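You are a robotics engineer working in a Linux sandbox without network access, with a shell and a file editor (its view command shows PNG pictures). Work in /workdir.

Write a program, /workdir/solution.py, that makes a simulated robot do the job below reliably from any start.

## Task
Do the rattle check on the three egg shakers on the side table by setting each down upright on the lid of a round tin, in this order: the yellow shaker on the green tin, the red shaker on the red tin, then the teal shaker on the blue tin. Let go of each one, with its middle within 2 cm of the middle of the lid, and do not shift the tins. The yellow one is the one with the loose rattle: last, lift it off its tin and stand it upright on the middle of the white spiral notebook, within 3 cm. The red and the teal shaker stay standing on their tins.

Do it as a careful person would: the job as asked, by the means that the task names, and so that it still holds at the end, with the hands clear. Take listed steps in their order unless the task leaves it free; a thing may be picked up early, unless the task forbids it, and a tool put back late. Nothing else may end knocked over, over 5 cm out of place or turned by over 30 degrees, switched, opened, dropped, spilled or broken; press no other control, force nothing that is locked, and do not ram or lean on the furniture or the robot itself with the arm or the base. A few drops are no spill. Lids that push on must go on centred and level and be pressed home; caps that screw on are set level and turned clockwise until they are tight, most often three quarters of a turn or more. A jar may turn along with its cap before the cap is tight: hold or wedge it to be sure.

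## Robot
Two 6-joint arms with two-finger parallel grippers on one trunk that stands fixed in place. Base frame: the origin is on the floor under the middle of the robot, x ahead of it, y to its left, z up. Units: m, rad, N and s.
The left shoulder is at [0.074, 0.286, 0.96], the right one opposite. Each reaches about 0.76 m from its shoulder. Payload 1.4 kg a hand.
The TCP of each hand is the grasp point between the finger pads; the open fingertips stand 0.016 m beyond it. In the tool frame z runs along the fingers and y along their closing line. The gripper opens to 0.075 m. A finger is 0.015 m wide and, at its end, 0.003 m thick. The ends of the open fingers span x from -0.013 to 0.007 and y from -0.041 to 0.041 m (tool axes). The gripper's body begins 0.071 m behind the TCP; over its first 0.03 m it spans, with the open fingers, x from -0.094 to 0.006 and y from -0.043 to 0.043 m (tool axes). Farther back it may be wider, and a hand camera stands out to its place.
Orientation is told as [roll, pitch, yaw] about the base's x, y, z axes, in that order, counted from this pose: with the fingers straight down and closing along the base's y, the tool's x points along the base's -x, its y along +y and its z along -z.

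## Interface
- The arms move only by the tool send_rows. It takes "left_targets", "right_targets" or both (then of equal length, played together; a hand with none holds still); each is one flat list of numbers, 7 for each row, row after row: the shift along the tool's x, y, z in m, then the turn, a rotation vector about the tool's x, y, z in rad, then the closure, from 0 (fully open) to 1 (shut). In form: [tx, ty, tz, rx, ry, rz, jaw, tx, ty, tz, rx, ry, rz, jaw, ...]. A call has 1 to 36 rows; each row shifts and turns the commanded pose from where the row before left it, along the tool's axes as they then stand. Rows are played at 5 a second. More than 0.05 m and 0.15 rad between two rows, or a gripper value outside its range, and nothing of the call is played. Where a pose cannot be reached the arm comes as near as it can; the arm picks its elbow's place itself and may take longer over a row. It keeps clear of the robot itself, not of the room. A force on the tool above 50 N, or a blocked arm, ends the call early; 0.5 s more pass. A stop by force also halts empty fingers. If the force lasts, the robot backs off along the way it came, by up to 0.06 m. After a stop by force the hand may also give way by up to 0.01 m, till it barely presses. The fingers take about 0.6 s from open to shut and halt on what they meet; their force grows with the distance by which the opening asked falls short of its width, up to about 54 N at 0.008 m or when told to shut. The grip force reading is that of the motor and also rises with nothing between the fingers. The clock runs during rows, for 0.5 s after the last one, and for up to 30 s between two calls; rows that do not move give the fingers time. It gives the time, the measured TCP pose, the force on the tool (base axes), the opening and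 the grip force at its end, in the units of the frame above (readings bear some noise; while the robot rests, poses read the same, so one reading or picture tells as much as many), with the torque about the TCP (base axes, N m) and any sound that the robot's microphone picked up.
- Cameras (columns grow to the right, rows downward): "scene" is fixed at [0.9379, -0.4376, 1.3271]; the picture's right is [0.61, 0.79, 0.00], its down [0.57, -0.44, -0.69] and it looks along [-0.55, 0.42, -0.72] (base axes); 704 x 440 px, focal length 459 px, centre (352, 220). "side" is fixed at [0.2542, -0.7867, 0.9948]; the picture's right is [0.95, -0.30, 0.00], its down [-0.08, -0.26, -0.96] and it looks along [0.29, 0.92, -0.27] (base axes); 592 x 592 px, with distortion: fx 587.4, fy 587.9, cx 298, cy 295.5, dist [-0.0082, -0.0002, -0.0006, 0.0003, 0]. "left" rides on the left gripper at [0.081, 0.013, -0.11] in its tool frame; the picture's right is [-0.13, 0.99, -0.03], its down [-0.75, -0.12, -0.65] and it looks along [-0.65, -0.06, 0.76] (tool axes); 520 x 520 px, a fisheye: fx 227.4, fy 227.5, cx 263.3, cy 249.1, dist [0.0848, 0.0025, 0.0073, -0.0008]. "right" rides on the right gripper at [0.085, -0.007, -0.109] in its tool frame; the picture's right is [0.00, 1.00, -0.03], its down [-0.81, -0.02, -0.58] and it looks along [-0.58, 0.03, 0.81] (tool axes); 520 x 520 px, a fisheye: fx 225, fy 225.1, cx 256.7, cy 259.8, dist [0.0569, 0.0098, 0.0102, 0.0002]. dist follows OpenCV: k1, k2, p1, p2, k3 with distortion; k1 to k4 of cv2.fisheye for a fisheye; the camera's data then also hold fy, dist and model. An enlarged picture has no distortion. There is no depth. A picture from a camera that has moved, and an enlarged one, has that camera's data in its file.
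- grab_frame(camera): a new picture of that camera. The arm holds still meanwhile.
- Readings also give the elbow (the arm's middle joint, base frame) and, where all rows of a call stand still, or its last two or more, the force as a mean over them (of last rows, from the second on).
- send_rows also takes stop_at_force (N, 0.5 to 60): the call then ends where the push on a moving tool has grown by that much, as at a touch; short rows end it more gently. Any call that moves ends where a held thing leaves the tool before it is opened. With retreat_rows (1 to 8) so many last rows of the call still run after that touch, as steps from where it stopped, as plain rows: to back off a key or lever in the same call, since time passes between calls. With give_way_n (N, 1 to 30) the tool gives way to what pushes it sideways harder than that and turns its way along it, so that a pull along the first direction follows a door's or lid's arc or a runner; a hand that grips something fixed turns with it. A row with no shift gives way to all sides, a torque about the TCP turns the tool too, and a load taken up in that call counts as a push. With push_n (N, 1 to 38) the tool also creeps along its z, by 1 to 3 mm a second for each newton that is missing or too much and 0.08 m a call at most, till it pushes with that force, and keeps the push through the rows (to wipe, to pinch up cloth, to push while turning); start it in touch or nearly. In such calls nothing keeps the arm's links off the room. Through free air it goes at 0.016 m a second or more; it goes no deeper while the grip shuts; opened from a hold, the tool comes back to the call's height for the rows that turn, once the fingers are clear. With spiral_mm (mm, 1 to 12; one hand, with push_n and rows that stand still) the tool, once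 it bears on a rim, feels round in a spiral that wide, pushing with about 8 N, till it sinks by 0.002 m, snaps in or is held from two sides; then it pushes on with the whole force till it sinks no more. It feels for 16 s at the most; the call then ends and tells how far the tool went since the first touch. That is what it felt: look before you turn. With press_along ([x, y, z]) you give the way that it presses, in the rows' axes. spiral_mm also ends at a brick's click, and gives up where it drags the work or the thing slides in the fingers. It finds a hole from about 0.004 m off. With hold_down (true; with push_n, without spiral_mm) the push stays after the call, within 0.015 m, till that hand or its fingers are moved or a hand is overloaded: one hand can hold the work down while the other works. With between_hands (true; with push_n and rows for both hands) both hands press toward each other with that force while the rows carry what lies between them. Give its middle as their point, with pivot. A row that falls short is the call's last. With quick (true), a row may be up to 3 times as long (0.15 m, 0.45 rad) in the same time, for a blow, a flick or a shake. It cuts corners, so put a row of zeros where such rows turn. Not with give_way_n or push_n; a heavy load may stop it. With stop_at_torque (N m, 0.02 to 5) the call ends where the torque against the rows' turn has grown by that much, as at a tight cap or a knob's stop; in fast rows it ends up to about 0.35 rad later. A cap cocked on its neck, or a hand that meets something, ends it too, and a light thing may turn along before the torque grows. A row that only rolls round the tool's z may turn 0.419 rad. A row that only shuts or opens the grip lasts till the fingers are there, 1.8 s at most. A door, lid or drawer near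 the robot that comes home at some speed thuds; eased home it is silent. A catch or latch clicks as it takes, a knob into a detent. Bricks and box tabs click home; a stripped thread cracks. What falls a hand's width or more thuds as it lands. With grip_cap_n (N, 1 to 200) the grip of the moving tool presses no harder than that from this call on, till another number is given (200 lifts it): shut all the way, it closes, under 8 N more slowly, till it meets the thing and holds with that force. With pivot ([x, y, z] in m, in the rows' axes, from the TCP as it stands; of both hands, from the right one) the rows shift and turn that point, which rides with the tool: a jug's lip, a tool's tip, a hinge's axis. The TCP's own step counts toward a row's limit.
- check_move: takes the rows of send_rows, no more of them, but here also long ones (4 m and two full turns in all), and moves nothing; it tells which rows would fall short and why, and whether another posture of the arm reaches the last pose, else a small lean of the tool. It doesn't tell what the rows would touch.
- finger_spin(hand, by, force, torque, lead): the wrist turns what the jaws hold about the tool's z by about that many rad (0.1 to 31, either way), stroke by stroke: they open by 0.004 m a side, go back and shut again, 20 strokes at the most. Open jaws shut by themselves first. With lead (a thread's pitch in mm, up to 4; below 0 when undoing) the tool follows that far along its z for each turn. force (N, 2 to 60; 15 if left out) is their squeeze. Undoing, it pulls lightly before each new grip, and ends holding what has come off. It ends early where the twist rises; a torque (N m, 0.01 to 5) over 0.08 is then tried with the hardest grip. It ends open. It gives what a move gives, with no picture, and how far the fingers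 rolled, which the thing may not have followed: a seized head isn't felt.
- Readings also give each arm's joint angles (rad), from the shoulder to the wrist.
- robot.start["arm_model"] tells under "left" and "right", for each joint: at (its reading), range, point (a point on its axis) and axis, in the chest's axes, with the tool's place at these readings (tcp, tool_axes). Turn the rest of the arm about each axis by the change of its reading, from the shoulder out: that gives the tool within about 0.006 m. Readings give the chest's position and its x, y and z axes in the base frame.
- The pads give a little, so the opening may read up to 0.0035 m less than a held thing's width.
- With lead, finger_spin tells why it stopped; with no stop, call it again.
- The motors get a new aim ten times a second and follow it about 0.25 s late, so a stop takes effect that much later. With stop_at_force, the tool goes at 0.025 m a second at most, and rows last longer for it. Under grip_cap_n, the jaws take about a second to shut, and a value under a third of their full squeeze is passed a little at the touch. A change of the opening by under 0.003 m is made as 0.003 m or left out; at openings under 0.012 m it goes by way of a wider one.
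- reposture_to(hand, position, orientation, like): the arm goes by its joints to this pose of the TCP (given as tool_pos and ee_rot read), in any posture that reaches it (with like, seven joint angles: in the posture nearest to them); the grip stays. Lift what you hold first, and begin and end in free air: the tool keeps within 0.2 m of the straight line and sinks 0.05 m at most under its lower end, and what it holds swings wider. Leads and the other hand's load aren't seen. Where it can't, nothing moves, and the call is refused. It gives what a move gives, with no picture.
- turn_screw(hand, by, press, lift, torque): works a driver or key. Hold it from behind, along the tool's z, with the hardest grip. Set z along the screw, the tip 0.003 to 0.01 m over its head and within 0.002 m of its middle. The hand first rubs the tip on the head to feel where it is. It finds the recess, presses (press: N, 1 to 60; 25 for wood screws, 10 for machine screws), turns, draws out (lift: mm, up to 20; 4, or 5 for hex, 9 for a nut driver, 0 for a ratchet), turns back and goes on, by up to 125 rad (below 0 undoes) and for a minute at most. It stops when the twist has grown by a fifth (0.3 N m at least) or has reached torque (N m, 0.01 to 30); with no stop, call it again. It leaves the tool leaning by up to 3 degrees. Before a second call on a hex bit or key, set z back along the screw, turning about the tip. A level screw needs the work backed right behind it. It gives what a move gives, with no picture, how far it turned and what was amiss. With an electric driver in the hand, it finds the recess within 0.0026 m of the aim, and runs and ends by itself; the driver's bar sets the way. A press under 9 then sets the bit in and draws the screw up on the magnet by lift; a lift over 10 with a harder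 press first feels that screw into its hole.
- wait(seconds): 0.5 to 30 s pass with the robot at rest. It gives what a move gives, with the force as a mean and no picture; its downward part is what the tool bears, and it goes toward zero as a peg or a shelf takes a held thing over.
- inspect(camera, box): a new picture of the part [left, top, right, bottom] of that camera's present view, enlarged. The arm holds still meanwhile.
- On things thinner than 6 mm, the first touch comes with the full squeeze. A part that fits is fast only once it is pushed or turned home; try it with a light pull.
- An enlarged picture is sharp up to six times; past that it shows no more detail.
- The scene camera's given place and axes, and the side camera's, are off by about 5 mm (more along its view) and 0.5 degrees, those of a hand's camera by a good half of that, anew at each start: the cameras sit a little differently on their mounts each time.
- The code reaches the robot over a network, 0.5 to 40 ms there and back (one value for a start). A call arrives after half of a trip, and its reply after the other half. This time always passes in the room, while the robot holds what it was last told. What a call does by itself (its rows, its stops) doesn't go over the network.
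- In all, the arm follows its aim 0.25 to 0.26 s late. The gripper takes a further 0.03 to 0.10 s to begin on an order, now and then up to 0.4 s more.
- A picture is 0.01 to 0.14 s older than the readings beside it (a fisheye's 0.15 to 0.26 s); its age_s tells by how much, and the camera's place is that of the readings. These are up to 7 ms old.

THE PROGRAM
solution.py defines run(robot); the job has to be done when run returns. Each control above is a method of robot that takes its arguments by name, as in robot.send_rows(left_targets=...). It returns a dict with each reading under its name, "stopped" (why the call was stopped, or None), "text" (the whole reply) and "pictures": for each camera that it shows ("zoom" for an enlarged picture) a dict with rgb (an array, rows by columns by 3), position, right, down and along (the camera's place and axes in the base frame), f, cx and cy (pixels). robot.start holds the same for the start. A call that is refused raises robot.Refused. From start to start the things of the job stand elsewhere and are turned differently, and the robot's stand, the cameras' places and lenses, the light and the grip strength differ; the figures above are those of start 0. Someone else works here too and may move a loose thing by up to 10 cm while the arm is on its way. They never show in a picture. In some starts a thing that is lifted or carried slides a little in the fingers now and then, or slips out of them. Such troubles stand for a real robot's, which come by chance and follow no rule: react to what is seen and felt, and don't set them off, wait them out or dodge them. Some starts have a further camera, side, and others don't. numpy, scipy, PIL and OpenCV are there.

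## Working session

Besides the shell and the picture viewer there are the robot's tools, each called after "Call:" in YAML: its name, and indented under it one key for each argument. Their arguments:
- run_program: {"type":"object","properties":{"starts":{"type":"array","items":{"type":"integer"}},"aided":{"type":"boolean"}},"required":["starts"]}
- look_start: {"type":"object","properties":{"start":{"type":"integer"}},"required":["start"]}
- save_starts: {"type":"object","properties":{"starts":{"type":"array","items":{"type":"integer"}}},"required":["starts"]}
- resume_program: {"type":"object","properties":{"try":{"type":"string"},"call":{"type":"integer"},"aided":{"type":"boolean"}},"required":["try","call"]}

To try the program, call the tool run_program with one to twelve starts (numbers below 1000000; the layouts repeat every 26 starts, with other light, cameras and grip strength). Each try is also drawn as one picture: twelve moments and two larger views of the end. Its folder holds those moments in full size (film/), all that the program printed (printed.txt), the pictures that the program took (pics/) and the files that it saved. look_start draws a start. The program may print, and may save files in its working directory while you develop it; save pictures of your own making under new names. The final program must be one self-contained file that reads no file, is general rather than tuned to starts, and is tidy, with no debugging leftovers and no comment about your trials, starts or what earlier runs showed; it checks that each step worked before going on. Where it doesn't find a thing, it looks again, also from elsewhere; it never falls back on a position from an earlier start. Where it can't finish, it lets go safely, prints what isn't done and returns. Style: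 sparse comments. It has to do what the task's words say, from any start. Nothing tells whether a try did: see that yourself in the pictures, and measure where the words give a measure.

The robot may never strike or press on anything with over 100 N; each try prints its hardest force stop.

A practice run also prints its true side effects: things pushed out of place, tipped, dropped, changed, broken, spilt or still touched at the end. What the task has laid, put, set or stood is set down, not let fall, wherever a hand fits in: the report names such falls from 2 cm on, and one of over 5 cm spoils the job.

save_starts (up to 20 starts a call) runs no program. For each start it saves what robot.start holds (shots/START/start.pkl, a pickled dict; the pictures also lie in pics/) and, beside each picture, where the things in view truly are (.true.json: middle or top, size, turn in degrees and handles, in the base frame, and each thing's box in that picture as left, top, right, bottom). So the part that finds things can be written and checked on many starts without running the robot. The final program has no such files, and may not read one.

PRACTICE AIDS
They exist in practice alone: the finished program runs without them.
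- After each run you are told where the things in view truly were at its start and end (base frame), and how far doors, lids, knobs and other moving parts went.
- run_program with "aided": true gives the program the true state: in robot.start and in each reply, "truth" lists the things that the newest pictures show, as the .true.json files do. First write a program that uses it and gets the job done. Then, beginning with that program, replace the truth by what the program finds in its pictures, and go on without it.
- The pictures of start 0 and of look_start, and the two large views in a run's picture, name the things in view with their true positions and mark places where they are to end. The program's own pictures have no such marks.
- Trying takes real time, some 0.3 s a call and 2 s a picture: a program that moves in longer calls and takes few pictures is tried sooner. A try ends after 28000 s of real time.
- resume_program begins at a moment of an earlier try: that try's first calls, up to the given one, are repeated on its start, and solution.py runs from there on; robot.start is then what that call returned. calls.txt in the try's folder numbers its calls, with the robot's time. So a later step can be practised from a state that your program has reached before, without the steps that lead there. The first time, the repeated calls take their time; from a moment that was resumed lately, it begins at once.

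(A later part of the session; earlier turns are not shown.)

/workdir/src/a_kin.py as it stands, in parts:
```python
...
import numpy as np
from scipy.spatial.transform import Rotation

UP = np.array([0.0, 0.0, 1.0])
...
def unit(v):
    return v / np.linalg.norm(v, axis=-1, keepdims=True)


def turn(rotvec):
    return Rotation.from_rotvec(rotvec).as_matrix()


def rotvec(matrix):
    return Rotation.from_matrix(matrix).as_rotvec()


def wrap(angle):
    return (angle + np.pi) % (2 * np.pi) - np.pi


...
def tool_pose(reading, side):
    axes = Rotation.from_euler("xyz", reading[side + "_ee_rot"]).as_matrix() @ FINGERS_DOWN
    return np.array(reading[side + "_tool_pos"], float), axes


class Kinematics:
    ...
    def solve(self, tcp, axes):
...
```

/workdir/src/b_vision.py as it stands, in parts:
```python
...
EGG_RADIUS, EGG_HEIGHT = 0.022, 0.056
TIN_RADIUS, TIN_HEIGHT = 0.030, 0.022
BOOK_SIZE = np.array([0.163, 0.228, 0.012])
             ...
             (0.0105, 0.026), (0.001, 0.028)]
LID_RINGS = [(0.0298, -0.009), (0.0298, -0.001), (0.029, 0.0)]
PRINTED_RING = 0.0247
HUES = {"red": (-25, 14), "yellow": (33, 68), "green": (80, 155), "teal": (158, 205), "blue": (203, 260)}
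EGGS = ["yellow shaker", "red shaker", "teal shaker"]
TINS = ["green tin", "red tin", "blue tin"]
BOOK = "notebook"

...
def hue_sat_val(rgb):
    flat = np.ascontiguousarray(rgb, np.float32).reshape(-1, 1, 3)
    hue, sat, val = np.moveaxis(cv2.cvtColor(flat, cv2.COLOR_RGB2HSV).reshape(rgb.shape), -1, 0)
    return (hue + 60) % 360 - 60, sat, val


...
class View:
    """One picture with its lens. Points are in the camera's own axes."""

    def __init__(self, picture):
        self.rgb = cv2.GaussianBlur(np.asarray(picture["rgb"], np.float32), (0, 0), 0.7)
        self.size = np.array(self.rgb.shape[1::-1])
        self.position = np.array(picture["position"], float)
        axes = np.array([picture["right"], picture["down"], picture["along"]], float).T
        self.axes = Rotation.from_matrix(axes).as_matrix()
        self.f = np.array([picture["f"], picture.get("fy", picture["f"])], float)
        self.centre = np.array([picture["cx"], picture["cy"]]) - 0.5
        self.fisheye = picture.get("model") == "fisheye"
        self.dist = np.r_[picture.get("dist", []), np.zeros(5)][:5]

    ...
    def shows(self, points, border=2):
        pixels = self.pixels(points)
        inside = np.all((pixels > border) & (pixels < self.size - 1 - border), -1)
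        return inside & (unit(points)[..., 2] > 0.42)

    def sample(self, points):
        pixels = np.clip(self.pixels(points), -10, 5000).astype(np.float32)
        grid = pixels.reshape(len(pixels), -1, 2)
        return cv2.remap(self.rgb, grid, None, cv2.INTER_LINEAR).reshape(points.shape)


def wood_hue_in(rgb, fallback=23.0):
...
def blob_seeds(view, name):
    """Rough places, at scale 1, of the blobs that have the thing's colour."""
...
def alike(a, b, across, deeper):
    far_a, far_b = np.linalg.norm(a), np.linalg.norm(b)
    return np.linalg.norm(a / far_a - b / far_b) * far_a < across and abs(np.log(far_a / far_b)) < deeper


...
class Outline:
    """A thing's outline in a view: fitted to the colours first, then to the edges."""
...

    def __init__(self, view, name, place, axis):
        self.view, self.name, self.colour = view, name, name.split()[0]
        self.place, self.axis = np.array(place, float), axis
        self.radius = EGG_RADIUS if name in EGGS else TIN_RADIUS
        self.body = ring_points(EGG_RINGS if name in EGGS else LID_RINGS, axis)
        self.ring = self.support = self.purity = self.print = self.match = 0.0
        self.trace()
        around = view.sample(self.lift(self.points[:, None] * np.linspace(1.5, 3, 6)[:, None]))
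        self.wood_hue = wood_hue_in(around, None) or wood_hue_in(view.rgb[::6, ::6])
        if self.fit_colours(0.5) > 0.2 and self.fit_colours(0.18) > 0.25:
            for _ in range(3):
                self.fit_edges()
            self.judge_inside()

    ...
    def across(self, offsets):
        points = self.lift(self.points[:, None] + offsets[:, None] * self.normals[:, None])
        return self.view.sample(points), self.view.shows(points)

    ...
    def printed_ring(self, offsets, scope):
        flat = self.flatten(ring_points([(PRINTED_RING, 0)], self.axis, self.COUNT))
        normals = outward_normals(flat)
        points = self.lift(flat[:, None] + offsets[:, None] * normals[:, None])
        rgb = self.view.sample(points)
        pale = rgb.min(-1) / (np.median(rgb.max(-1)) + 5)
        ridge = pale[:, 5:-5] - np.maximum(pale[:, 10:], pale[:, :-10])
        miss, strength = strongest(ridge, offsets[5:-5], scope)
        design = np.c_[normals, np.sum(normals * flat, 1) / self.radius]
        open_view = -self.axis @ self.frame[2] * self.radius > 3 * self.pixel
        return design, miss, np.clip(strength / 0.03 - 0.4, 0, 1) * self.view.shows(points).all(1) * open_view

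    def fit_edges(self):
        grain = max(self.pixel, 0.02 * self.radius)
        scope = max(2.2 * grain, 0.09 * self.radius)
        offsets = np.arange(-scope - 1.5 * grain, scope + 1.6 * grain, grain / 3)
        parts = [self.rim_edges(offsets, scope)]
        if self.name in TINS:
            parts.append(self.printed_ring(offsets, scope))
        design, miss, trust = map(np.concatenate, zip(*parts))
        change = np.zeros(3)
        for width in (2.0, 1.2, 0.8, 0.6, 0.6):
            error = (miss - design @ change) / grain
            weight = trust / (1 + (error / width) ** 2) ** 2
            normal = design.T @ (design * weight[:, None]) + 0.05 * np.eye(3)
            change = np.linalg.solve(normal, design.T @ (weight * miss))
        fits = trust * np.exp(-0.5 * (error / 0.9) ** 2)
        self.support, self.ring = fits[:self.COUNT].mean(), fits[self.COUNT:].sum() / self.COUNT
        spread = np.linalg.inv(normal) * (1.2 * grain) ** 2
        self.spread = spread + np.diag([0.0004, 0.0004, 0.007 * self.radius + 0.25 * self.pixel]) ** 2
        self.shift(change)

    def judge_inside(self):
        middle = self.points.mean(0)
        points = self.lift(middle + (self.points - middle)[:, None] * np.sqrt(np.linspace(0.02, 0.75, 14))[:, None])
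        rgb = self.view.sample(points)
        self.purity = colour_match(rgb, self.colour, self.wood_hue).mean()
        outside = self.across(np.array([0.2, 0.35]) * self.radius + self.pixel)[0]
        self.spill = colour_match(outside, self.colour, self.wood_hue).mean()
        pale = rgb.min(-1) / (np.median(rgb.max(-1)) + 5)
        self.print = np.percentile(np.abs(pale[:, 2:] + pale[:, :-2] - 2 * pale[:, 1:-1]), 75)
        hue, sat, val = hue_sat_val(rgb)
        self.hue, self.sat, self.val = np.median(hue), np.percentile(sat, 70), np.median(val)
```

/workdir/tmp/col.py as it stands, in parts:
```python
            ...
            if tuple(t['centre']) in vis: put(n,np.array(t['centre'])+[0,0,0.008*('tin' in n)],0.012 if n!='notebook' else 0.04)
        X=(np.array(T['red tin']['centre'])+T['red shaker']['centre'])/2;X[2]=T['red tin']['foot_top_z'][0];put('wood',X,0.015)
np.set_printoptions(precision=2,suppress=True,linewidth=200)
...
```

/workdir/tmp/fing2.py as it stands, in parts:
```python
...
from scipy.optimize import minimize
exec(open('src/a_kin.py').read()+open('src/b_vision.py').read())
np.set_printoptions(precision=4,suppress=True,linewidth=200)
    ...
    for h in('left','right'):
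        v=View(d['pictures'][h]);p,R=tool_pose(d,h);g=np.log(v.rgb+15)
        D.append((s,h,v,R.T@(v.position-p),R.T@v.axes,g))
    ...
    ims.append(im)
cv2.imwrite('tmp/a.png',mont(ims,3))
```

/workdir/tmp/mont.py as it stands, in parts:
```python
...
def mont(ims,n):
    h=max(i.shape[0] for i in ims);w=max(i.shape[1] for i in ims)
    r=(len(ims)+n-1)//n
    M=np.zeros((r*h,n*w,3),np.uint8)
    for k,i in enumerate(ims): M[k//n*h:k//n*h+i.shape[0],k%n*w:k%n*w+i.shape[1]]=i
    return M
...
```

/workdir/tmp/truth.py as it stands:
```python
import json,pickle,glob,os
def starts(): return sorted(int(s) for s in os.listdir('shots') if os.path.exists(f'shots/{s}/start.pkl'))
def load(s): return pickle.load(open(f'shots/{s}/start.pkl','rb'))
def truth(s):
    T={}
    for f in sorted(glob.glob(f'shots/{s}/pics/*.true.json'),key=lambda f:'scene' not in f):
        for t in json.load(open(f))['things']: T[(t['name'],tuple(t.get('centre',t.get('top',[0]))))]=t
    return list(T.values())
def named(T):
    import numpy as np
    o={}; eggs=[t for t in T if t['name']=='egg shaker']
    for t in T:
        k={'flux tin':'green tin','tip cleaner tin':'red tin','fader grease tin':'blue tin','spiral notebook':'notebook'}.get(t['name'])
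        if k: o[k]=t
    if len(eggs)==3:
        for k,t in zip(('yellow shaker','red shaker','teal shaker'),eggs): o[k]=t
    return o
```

```bash
cd /workdir; python3 - <<'E'
s=open('src/b_vision.py').read()
s=s.replace("LID_RINGS = [(0.0298, -0.009), (0.0298, -0.001), (0.029, 0.0)]\nPRINTED_RING = 0.0247","LID_RINGS = [(0.0295, -0.009), (0.0295, -0.001), (0.0287, 0.0)]\nPRINTED_RING = 0.0244")
s=s.replace('BOOK = "notebook"','BOOK, TABLE = "notebook", "table"')
s=s.replace('''    def __init__(self, picture):
''','''    def __init__(self, picture, source=None):
        self.source, self.tool, self.mount = source, None, None
''')
a=s.index("        outside = self.across(")
s=s[:a]+'''        pale = rgb.min(-1) / (np.median(rgb.max(-1)) + 5)
        self.lettering = np.percentile(np.abs(pale[:, 2:] + pale[:, :-2] - 2 * pale[:, 1:-1]), 75)
        hue, sat, _ = hue_sat_val(rgb)
        low, high = HUES[self.colour]
        vivid = np.percentile(sat, 70) > {"red": 0.6, "yellow": 0.62, "teal": 0.42}.get(self.colour, 0.28)
        self.right_colour = vivid and low < np.median(hue[sat >= np.median(sat)]) < high
        if self.name == "red shaker":
            lid = Outline(self.view, "red tin", self.place * TIN_RADIUS / EGG_RADIUS, self.up)
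            self.ring = lid.ring if alike(lid.place, self.place, 0.014, 0.6) else 0.0

    @property
    def merit(self):
        return self.support + self.match + (self.ring if self.name in TINS else 0)

    @property
    def clear(self):
        """Good enough to say by itself that the thing is there."""
        if self.name in TINS:
            return self.right_colour and self.support > 0.5 and self.match > 0.5 and self.ring > 0.5
        return self.likely and self.support > 0.66 and self.match > 0.55 and self.merit > 1.32

    @property
    def likely(self):
        """Good enough where the thing is expected anyway."""
        if self.name in TINS:
            return self.support > 0.35 and self.match > 0.38 and self.purity > 0.4
        return (self.right_colour and self.support > 0.5 and self.match > 0.42 and self.purity > 0.75
                and self.ring < 0.5)


FINGER_EDGE = np.array([[-0.035, 0.0387, -0.021], [-0.008, 0.0381, 0.017], [0.0073, 0.0394, 0.017],
                        [0.006, 0.046, -0.0115], [0.006, 0.0573, -0.039]])


def seat_camera(view, place, axes):
    """The hand camera's place in the tool, corrected so that the open fingers' edges fit."""
    points, ahead = [], []
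    for edge in (FINGER_EDGE, FINGER_EDGE * [1, -1, 1]):
        for a, b, count in zip(edge, edge[1:], (9, 4, 8, 9)):
            points.append(a + np.outer((np.arange(count) + 0.5) / count, b - a))
            ahead.append(points[-1] + 0.001 * unit(b - a))
    points, ahead = np.concatenate(points), np.concatenate(ahead)
    normals = unit(view.pixels((ahead - place) @ axes) - view.pixels((points - place) @ axes))[:, ::-1] * [1, -1]
    shade = np.log(view.rgb + 15)
    for step in (0.0015, 0.0003):
        places = place + step * np.mgrid[-6:7, -6:7, -6:7].reshape(3, -1).T
        pixels = view.pixels((points - places[:, None]) @ axes)
        one, other = (cv2.remap(shade, (pixels + n).astype(np.float32), None, cv2.INTER_LINEAR)
                      for n in (normals, -normals))
        place = places[np.argmax(np.sqrt(np.linalg.norm(one - other, axis=2) + 0.02).mean(1))]
    return place


class TopView:
    """A picture redrawn from above on a level plane."""

    def __init__(self, view, camera, middle, half, cell):
        self.eye, axes = camera
        self.cell, self.corner, self.height = cell, middle[:2] - half, middle[2]
        steps = np.arange(-half, half, cell)
        self.xy = middle[:2] + np.stack(np.meshgrid(steps, steps), -1)
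        points = (np.dstack([self.xy, np.full(self.xy.shape[:2], middle[2])]) - self.eye) @ axes
        self.rgb, self.seen = view.sample(points), view.shows(points)

    def at(self, layer, xy):
        column, row = np.moveaxis(np.clip(np.rint((xy - self.corner) / self.cell), 0, len(layer) - 1).astype(int), -1, 0)
        return layer[row, column]

    def wood(self):
        hue, sat, val = hue_sat_val(cv2.GaussianBlur(self.rgb, (0, 0), 1))
        return self.seen & (np.abs(hue - wood_hue_in(self.rgb)) < 9) & (sat > 0.56) & (val > 14)


def fit_book(top, size, reach):
    """Score, middle and turn of the written page within reach of the top view's middle."""
    plain = cv2.medianBlur(top.rgb.astype(np.uint8), 7).astype(np.float32)
    _, sat, val = hue_sat_val(plain)
    paper = np.clip((0.52 - sat) / 0.1, 0, 1) * np.clip((val - 30) / 20, 0, 1) * top.seen
    grey = top.rgb.mean(2)
    ink = (grey < 0.8 * cv2.morphologyEx(grey, cv2.MORPH_CLOSE, np.ones((7, 7)))) * cv2.erode(paper, np.ones((3, 3)))
    shade, wood = np.log(plain + 10), top.wood()
    window = (int(0.7 * size[0] / top.cell),) * 2
    inside = np.clip(cv2.blur(ink, window) / 0.08, 0, 1) * cv2.blur(paper - 3.0 * wood, window)

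    along = np.linspace(-0.85, 0.85, 9)
    normals = np.repeat([[1.0, 0], [0, 1], [-1, 0], [0, -1]], len(along), 0)
    border = (normals + normals[:, ::-1] * np.tile(along, 4)[:, None]) * size[:2] / 2

    def best(middles, angles, band):
        results = []
        for angle in angles:
            spin = turn([0, 0, angle])[:2, :2]
            edge, out = middles[:, None] + border @ spin.T, normals @ spin.T
            flank = np.maximum(np.sum((top.eye[:2] - edge) * out, 2), 0) * size[2] / (top.eye[2] - top.height)
            inner, deeper, outer = edge - band * out, edge - (band + 0.012) * out, edge + (band + flank[..., None]) * out
            step = np.linalg.norm(top.at(shade, inner) - top.at(shade, outer), axis=2)
            step -= np.linalg.norm(top.at(shade, inner) - top.at(shade, deeper), axis=2)
            proof = np.clip(step / 0.5, 0, 1) * top.at(paper, inner) - top.at(wood, inner)
            proof = np.where(top.at(top.seen, outer) & top.at(top.seen, deeper), proof, 0.25).mean(1)
            score = proof * np.clip(top.at(wood, outer).mean(1) / 0.12, 0.3, 1)
            near_best = score > score.max() - 0.004
            results.append((score.max(), middles[near_best & (distance(middles, middles[np.argmax(score)]) < 0.012)].mean(0), angle))
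        return max(results, key=lambda result: result[0])

    hopeful = (inside > 0.35) & (distance(top.xy, top.xy.mean((0, 1))) < reach)
    middles = top.xy[::3, ::3][hopeful[::3, ::3]]
    if not len(middles):
        return 0.0, None, None
    _, middle, angle = best(middles, np.radians(np.arange(0, 180, 4)), 0.008)
    fine = middle + 0.002 * np.mgrid[-5:6, -5:6].reshape(2, -1).T
    return best(fine, angle + np.radians(np.arange(-4, 5)), 0.005)
'''
s=s.replace("self.ring = self.support = self.purity = self.print = self.match = 0.0","self.ring = self.support = self.purity = self.match = 0.0\n        self.right_colour = False")
s=s.replace("def __init__(self, view, name, place, axis):","def __init__(self, view, name, place, up, axis=None):").replace("self.place, self.axis = np.array(place, float), axis\n","self.place, self.up, self.axis = np.array(place, float), up, up if axis is None else axis\n").replace("else LID_RINGS, axis)","else LID_RINGS, self.axis)")
s=s.replace('''        pale = rgb.min(-1) / (np.median(rgb.max(-1)) + 5)
        self.lettering = np.percentile(np.abs(pale[:, 2:] + pale[:, :-2] - 2 * pale[:, 1:-1]), 75)
''','')
open('src/b_vision.py','w').write(s)
s=open('src/a_kin.py').read()
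s=s.replace("def turn(rotvec):",'''def distance(a, b):
    """Distance seen from above."""
    return np.linalg.norm(a[..., :2] - b[..., :2], axis=-1)


def turn(rotvec):''')
open('src/a_kin.py','w').write(s)
E
cat > src/c_world.py <<'E'


class World:
    """Kalman filter over the table's height, the things' sizes and places, and each camera's and arm's error."""

    GATE = 30.0

    def __init__(self):
        doubts = {TABLE: [0.15], "scale": [0.015, 0.015]}
        doubts.update({name: [0.3, 0.3] for name in EGGS + TINS})
        doubts.update({name: [0.004, 0.004, 0.007, 0.007, 0.007, 0.007] for name in ("scene", "side")})
        doubts.update({name: [0.007] * 3 + [0.05] * 3 for name in ("left", "right")})
        ends = np.cumsum([len(doubt) for doubt in doubts.values()])
        self.part = {name: slice(end - len(doubts[name]), end) for name, end in zip(doubts, ends)}
        self.cov = np.diag(np.concatenate(list(doubts.values())) ** 2)
        self.cov[self.part["scale"], self.part["scale"]] += 0.07**2
        self.state = np.zeros(len(self.cov))
        self.state[:3] = 0.6, 1, 1
        self.rests_on = {name: TABLE for name in EGGS}
        self.axis = {name: UP for name in EGGS}
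        self.known, self.seen, self.held = set(), {}, None
        self.book_xy = self.book_turn = None
        self.book_trust = 0.0
        self.wood = np.zeros((0, 2))
        self.last_tool = {}

    table = property(lambda self: self.state[0])
    egg_scale = property(lambda self: self.state[1])
    tin_scale = property(lambda self: self.state[2])
    book_size = property(lambda self: BOOK_SIZE * self.state[2])

    def level(self, support, state=None):
        state = self.state if state is None else state
        return state[0] + state[2] * {TABLE: 0, BOOK: BOOK_SIZE[2]}.get(support, TIN_HEIGHT)

    def upright(self, name):
        return self.axis[name][2] > 0.9

    def place(self, name, state=None):
        """A shaker's middle, or the middle of a lid's or the notebook's top."""
        state = self.state if state is None else state
        if name not in EGGS:
            return np.append(self.book_xy if name == BOOK else state[self.part[name]], self.level(name, state))
        rise = EGG_HEIGHT / 2 if self.upright(name) else EGG_RADIUS - 0.0007
        return np.append(state[self.part[name]], self.level(self.rests_on[name], state) + state[1] * rise)

    def true_tool(self, side, read, state=None):
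        error = (self.state if state is None else state)[self.part[side]]
        return read[0] + read[1] @ error[:3], read[1] @ turn(error[3:])

    def read_tool(self, side, true):
        error = self.state[self.part[side]]
        axes = true[1] @ turn(-error[3:])
        return true[0] - axes @ error[:3], axes

    def camera(self, view, state=None):
        if view.tool is None:
            return self.true_tool(view.source, (view.position, view.axes), state)
        tcp, axes = self.true_tool(view.source, view.tool, state)
        return tcp + axes @ view.mount[0], axes @ view.mount[1]

    def located(self, outline):
        eye, axes = self.camera(outline.view)
        return eye + axes @ outline.place * self.state[1 if outline.name in EGGS else 2]

    def book_gap(self, xy):
        local = (xy[..., :2] - self.book_xy) @ turn([0, 0, self.book_turn])[:2, :2]
        over = np.abs(local) - self.book_size[:2] / 2
        return np.linalg.norm(np.maximum(over, 0), axis=-1) + np.minimum(over.max(-1), 0)

    def support_at(self, xy):
        for tin in self.known & set(TINS):
            if distance(xy, self.place(tin)) < (TIN_RADIUS + 0.008) * self.tin_scale:
                return tin
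        return BOOK if BOOK in self.known and self.book_gap(xy) < 0 else TABLE

    def misfit(self, outlines, state):
        cameras = {view: self.camera(view, state) for view in {o.view for o in outlines}}
        errors = []
        for o in outlines:
            eye, axes = cameras[o.view]
            u, v, depth = o.frame @ ((self.place(o.name, state) - eye) @ axes) / state[1 if o.name in EGGS else 2]
            zoom = o.far / max(depth, 0.02)
            errors += [u * zoom, v * zoom, (zoom - 1) * o.radius]
        return np.array(errors)

    def trial(self, outlines, freed):
        """The filter's update, with the freed things' places forgotten, and how badly each outline fits the rest."""
        prior, cov = self.state.copy(), self.cov.copy()
        for name in freed:
            part = self.part[name]
            prior[part] = self.located(min((o for o in outlines if o.name == name), key=lambda o: o.far))[:2]
            cov[part] = cov[:, part] = 0
            cov[part, part] = 0.2**2 * np.eye(2)
        noise = block_diag(*[o.spread for o in outlines])
        state = prior
        used = {TABLE, "scale"} | {o.name for o in outlines} | {o.view.source for o in outlines}
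        for _ in range(8):
            error = self.misfit(outlines, state)
            slope = np.zeros((len(error), len(state)))
            for i in np.r_[tuple(self.part[name] for name in used)]:
                slope[:, i] = (self.misfit(outlines, state + 1e-6 * (np.arange(len(state)) == i)) - error) / 1e-6
            weight = np.linalg.inv(slope @ cov @ slope.T + noise)
            pull = weight @ (error + slope @ (prior - state))
            state, before = prior - cov @ slope.T @ pull, state
            if np.abs(state - before).max() < 0.001:
                break
        blocks = [slice(i, i + 3) for i in range(0, len(error), 3)]
        badness = [pull[b] @ np.linalg.solve(weight[b, b], pull[b]) for b in blocks]
        cov = cov - cov @ slope.T @ weight @ slope @ cov
        return state, (cov + cov.T) / 2, badness

    def absorb(self, outlines):
        """Takes in the outlines that agree. A clear one that disagrees means that its thing has been moved."""
        outlines, freed, rested = list(outlines), set(), dict(self.rests_on)

        def free(outline):
            freed.add(outline.name)
            if outline.name in EGGS:
                self.rests_on[outline.name] = self.support_for(outline)

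        for outline in sorted(outlines, key=lambda o: -o.far):
            if outline.name not in self.known:
                free(outline)
        while outlines:
            state, cov, badness = self.trial(outlines, freed & {o.name for o in outlines})
            worst = outlines[int(np.argmax(badness))]
            if max(badness) < self.GATE:
                self.state, self.cov = state, cov
                self.badness = badness  #dbg
                break
            note("   misfit", worst.view.source, worst.name, round(max(badness)), worst.clear, worst.name in freed)  #dbg
            if worst.clear and worst.name not in freed:
                free(worst)
            else:
                outlines.remove(worst)
        names = {o.name for o in outlines}
        self.rests_on.update({name: rested[name] for name in EGGS if name not in names})
        self.known |= names
        self.seen.update({o.name: o for o in sorted(outlines, key=lambda o: o.merit)})

    def support_for(self, outline):
        """What a shaker seen so rests on: the surface that agrees best with its apparent size."""
        if not self.known:
            return TABLE
        eye, spot = self.camera(outline.view)[0], self.located(outline)
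        rise = self.place(outline.name)[2] - self.level(self.rests_on[outline.name])
        stretches = np.linspace(0.9, 1.06, 33)
        spots = eye + np.outer(stretches, spot - eye)
        supports = [self.support_at(s) for s in spots]
        off = spots[:, 2] - rise - [self.level(s) for s in supports]
        return supports[np.argmin((off / 0.004) ** 2 + ((stretches - 0.99) / 0.025) ** 2)]

    def on_table(self, outline):
        spot, eye = self.located(outline), self.camera(outline.view)[0]
        slack = 0.03 + 0.1 * np.linalg.norm(spot - eye) + 2 * np.sqrt(self.cov[0, 0])
        near = not self.known or min(distance(spot, self.place(name)) for name in self.known) < 0.5
        return near and abs(spot[2] - self.table - 0.03) < slack

    def sight(self, view, name):
        """The thing's outline: where it is expected, or else wherever a clear one shows."""
        eye, axes = self.camera(view)
        up, axis = UP @ axes, self.axis.get(name, UP) @ axes
        expected = None
        if name in self.known:
            seed = (self.place(name) - eye) @ axes / self.state[1 if name in EGGS else 2]
            if view.shows(seed) and np.linalg.norm(seed) > 0.06:
                expected = Outline(view, name, seed, up, axis)
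                if expected.clear:
                    return expected
        found = [Outline(view, name, seed, up, axis) for seed in blob_seeds(view, name)]
        found = [o for o in found if o.clear and self.on_table(o)]
        if found:
            return max(found, key=lambda o: o.merit)
        return expected if expected and expected.likely else None

    def drift(self, view):
        tcp, axes = self.last_tool.get(view.source, view.tool)
        way = np.linalg.norm(view.tool[0] - tcp) + 0.2 * np.linalg.norm(rotvec(axes.T @ view.tool[1]))
        part = self.part[view.source]
        self.cov[part, part] += np.diag([0.0007**2 + way * 0.01**2] * 3 + [0.003**2 + way * 0.04**2] * 3)
        self.last_tool[view.source] = view.tool

    def observe(self, views):
        for view in views:
            if view.tool is not None:
                self.drift(view)
        for name in EGGS + TINS:
            self.loosen(name, 0.0005)
        self.seen = {}
        self.absorb(filter(None, (self.sight(view, name) for view in views for name in TINS + EGGS if name != self.held)))

    def loosen(self, name, doubt):
        self.cov[self.part[name], self.part[name]] += doubt**2 * np.eye(2)

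    def observe_book(self, view):
        camera = self.camera(view)
        others = self.known - {BOOK}
        if not others or camera[0][2] < self.table + 0.09:
            return
        if BOOK in self.known:
            middle, reach = self.place(BOOK), 0.15
        else:
            middle, reach = np.append(np.mean([self.place(n)[:2] for n in others], 0), self.level(BOOK)), 0.4
        score, xy, angle = fit_book(TopView(view, camera, middle, reach + 0.19, 0.002), self.book_size, reach)
        self.book_fit = score, xy, angle  #dbg
        if score < 0.55:
            return
        trust = (score - 0.5) ** 2 * unit(camera[0] - np.append(xy, middle[2]))[2] ** 2
        if BOOK not in self.known or (distance(xy, self.book_xy) > 0.015 and (score > 0.7 or trust > self.book_trust)):
            self.book_xy, self.book_turn, self.book_trust = xy, angle, 0.0
        if distance(xy, self.book_xy) <= 0.015:
            share = trust / (trust + self.book_trust)
            self.book_xy = self.book_xy + share * (xy - self.book_xy)
            self.book_turn += share * wrap(2 * (angle - self.book_turn)) / 2
            self.book_trust = max(self.book_trust, trust)
            self.known.add(BOOK)
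            self.seen[BOOK] = score

    def observe_wood(self, view):
        """Adds the bare wood round the things to the map of the table's top."""
        places = np.array([self.place(name) for name in self.known - {BOOK}])
        top = TopView(view, self.camera(view), np.append(places.mean(0)[:2], self.table), 0.4, 0.005)
        near = distance(top.xy[:, :, None], places).min(2)
        wood = cv2.morphologyEx((top.wood() & (near < 0.16)).astype(np.uint8), cv2.MORPH_OPEN, np.ones((3, 3)))
        labels = cv2.connectedComponents(wood, connectivity=4)[1]
        sizes = np.bincount(labels[near < 0.07], minlength=2)
        cells = top.xy[labels == 1 + np.argmax(sizes[1:])]
        self.wood = np.unique(np.rint(np.r_[self.wood, cells] * 200), axis=0) / 200
E
sed -i 's/^from scipy.spatial.transform/from scipy.linalg import block_diag\nfrom scipy.spatial import ConvexHull, cKDTree\nfrom scipy.spatial.transform/' src/a_kin.py
cat > tmp/ev3.py <<'E'
import sys,time; sys.path[:0]=['tmp']
from truth import *; from mont import mont
def note(*a): N.append(' '.join(map(str,a[1:4])))
exec(''.join(open('src/'+f).read() for f in('a_kin.py','b_vision.py','c_world.py')))
np.set_printoptions(precision=1,suppress=True,linewidth=200);ims=[]
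for s in starts():
    d=load(s);T=named(truth(s));sc=T['notebook']['size'][1]/0.228;t0=time.time();N=[]
    w=World();V=[]
    for cam,pic in d['pictures'].items():
        if cam=='side' and len(sys.argv)>1: continue
        v=View(pic,cam)
        if cam in('left','right'):
            p,R=v.tool=tool_pose(d,cam);A=R.T@v.axes;v.mount=(seat_camera(v,R.T@(v.position-p),A),A)
        V.append(v)
    w.observe(V);b=''
    for v in V:
        w.observe_book(v);sco,xy,an=w.book_fit;b+=' %.2f/%2.0f'%(sco,1000*distance(xy,np.array(T[BOOK]['centre'])) if sco>.4 else -1);w.observe_wood(v)
    E=np.array([w.place(n)[:2]-T[n]['centre'][:2] for n in w.known-{BOOK}])*1000
    print('%2d n%d h%5.1f sc%5.1f %5.1f xy%4.1f'%(s,len(w.known),(w.table-T[BOOK]['foot_top_z'][0])*1000,(w.egg_scale/sc-1)*100,(w.tin_scale/sc-1)*100,np.linalg.norm(E,axis=1).max()),'book %2.0f'%(1000*distance(w.book_xy,np.array(T[BOOK]['centre']))),b,N)
    im=np.zeros((220,220,3),np.uint8);c=np.array(T['green tin']['centre'][:2])
    for q in w.wood: im[tuple(np.clip(110-((q-c)*200).round().astype(int),0,219))]=(30,90,160)
    for n in w.known: cv2.circle(im,tuple((110-(w.place(n)[:2]-c)*200).astype(int)[::-1]),5,(255,255,255),1)
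    cv2.putText(im,str(s),(5,20),0,.6,(0,255,255));ims.append(im[:190,:190])
cv2.imwrite('tmp/a.png',mont(ims,9))
E
time python3 tmp/ev3.py noside
```

```text
 0 n7 h-10.5 sc -1.1  -0.7 xy10.7 book  8  1.00/10 0.95/10 1.00/ 6 []
 1 n7 h  2.1 sc -3.4  -1.7 xy 6.7 book  5  0.90/ 5 0.91/ 9 1.00/ 5 []
 2 n7 h -1.1 sc -1.5  -0.1 xy 4.9 book  3  0.91/ 7 0.93/ 5 1.00/ 5 []
 3 n7 h -0.7 sc -1.7  -0.2 xy 4.2 book  5  0.86/ 9 0.56/19 1.00/ 3 []
 4 n7 h -4.6 sc -0.5  -0.5 xy 5.5 book  3  0.75/ 2 0.91/ 2 0.99/ 5 []
 5 n7 h  4.0 sc -2.7  -0.8 xy 3.5 book  2  1.00/ 4 1.00/ 3 1.00/ 2 []
 6 n7 h -3.5 sc -0.6   0.4 xy 3.1 book  3  0.69/ 4 0.70/ 5 0.94/ 3 ['scene red tin 9606']
 7 n7 h-11.3 sc -1.4   0.0 xy 5.9 book  6  1.00/ 8 0.98/ 8 1.00/ 4 []
 8 n7 h  3.7 sc -3.3  -2.6 xy 7.8 book  4  0.64/ 3 1.00/ 4 1.00/ 4 []
10 n7 h -2.0 sc -1.7  -0.8 xy 3.2 book  3  0.85/ 2 0.99/ 5 1.00/ 2 []
11 n7 h  1.3 sc -3.7  -2.4 xy 8.9 book  5  0.99/ 5 0.95/ 4 1.00/ 6 []
12 n7 h  0.0 sc -1.7  -0.2 xy 3.8 book  2  1.00/ 5 0.91/ 5 1.00/ 2 []
13 n7 h  6.7 sc -3.2  -1.9 xy 6.5 book  4  0.90/ 8 0.89/ 6 1.00/ 4 []
14 n7 h -0.7 sc -1.2  -0.8 xy 7.9 book  5  0.83/ 7 1.00/ 3 1.00/ 5 []
15 n7 h -3.3 sc -1.1  -0.5 xy 5.1 book  2  1.00/ 4 0.98/ 3 0.98/ 6 ['left yellow shaker 142']
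16 n7 h -0.5 sc -2.0   0.1 xy 5.3 book  5  0.94/ 5 0.93/ 6 1.00/ 5 []
17 n7 h -0.4 sc -1.7  -1.1 xy 5.2 book  4  0.49/54 0.95/ 4 1.00/ 3 []
18 n6 h 11.0 sc -2.1  -1.7 xy13.8 book  6  1.00/ 7 0.00/-1 1.00/ 6 []
19 n7 h -3.1 sc -1.6  -1.7 xy 5.4 book  3  0.98/ 4 0.00/-1 0.99/ 3 []
20 n7 h  0.9 sc -2.9  -2.2 xy 7.2 book  5  0.94/ 7 0.97/ 5 1.00/ 5 []
21 n7 h  1.1 sc -2.6  -0.8 xy 5.0 book  5  0.74/ 1 0.96/ 7 1.00/ 5 []
22 n6 h -1.9 sc -2.1  -0.8 xy 5.8 book  2  1.00/ 1 0.95/ 4 1.00/ 3 []
23 n7 h -4.2 sc -2.3  -1.5 xy 6.1 book  4  1.00/ 5 0.89/ 1 1.00/ 6 []
24 n7 h  4.7 sc -3.6  -3.4 xy 9.3 book  3  0.68/ 2 0.92/ 0 1.00/ 5 []
25 n7 h  4.2 sc -2.4  -1.1 xy 2.4 book  3  0.81/ 9 0.93/ 4 1.00/ 2 []
26 n7 h -2.6 sc -2.1  -1.2 xy 6.7 book  4  1.00/ 8 0.98/ 5 0.95/ 3 []
27 n7 h -1.7 sc -1.4   1.2 xy 6.1 book  5  0.83/ 5 0.93/ 9 1.00/ 4 []
28 n7 h -5.2 sc -1.5   0.8 xy 5.7 book  3  1.00/ 6 0.96/ 5 1.00/ 2 []
29 n7 h -1.4 sc -2.4  -0.1 xy 4.0 book  2  1.00/ 5 0.92/ 5 1.00/ 3 []
30 n7 h  0.6 sc -2.3  -1.3 xy 7.6 book  4  0.85/ 4 0.92/ 4 0.99/ 4 []
31 n7 h -1.9 sc -2.3  -0.3 xy 3.3 book  1  0.53/48 0.99/ 0 1.00/ 2 []
32 n7 h  0.8 sc -1.3  -0.9 xy 7.3 book  5  0.73/ 5 0.83/ 3 0.93/ 5 []
33 n7 h -2.0 sc -0.5   0.6 xy 4.6 book  3  0.86/ 5 0.98/ 5 1.00/ 2 ['left red tin 30']
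34 n7 h -4.8 sc -0.6  -2.0 xy 3.5 book  4  0.65/10 0.94/ 4 0.99/ 4 []
real	0m59.057s
user	1m28.037s
sys	0m0.819s
```

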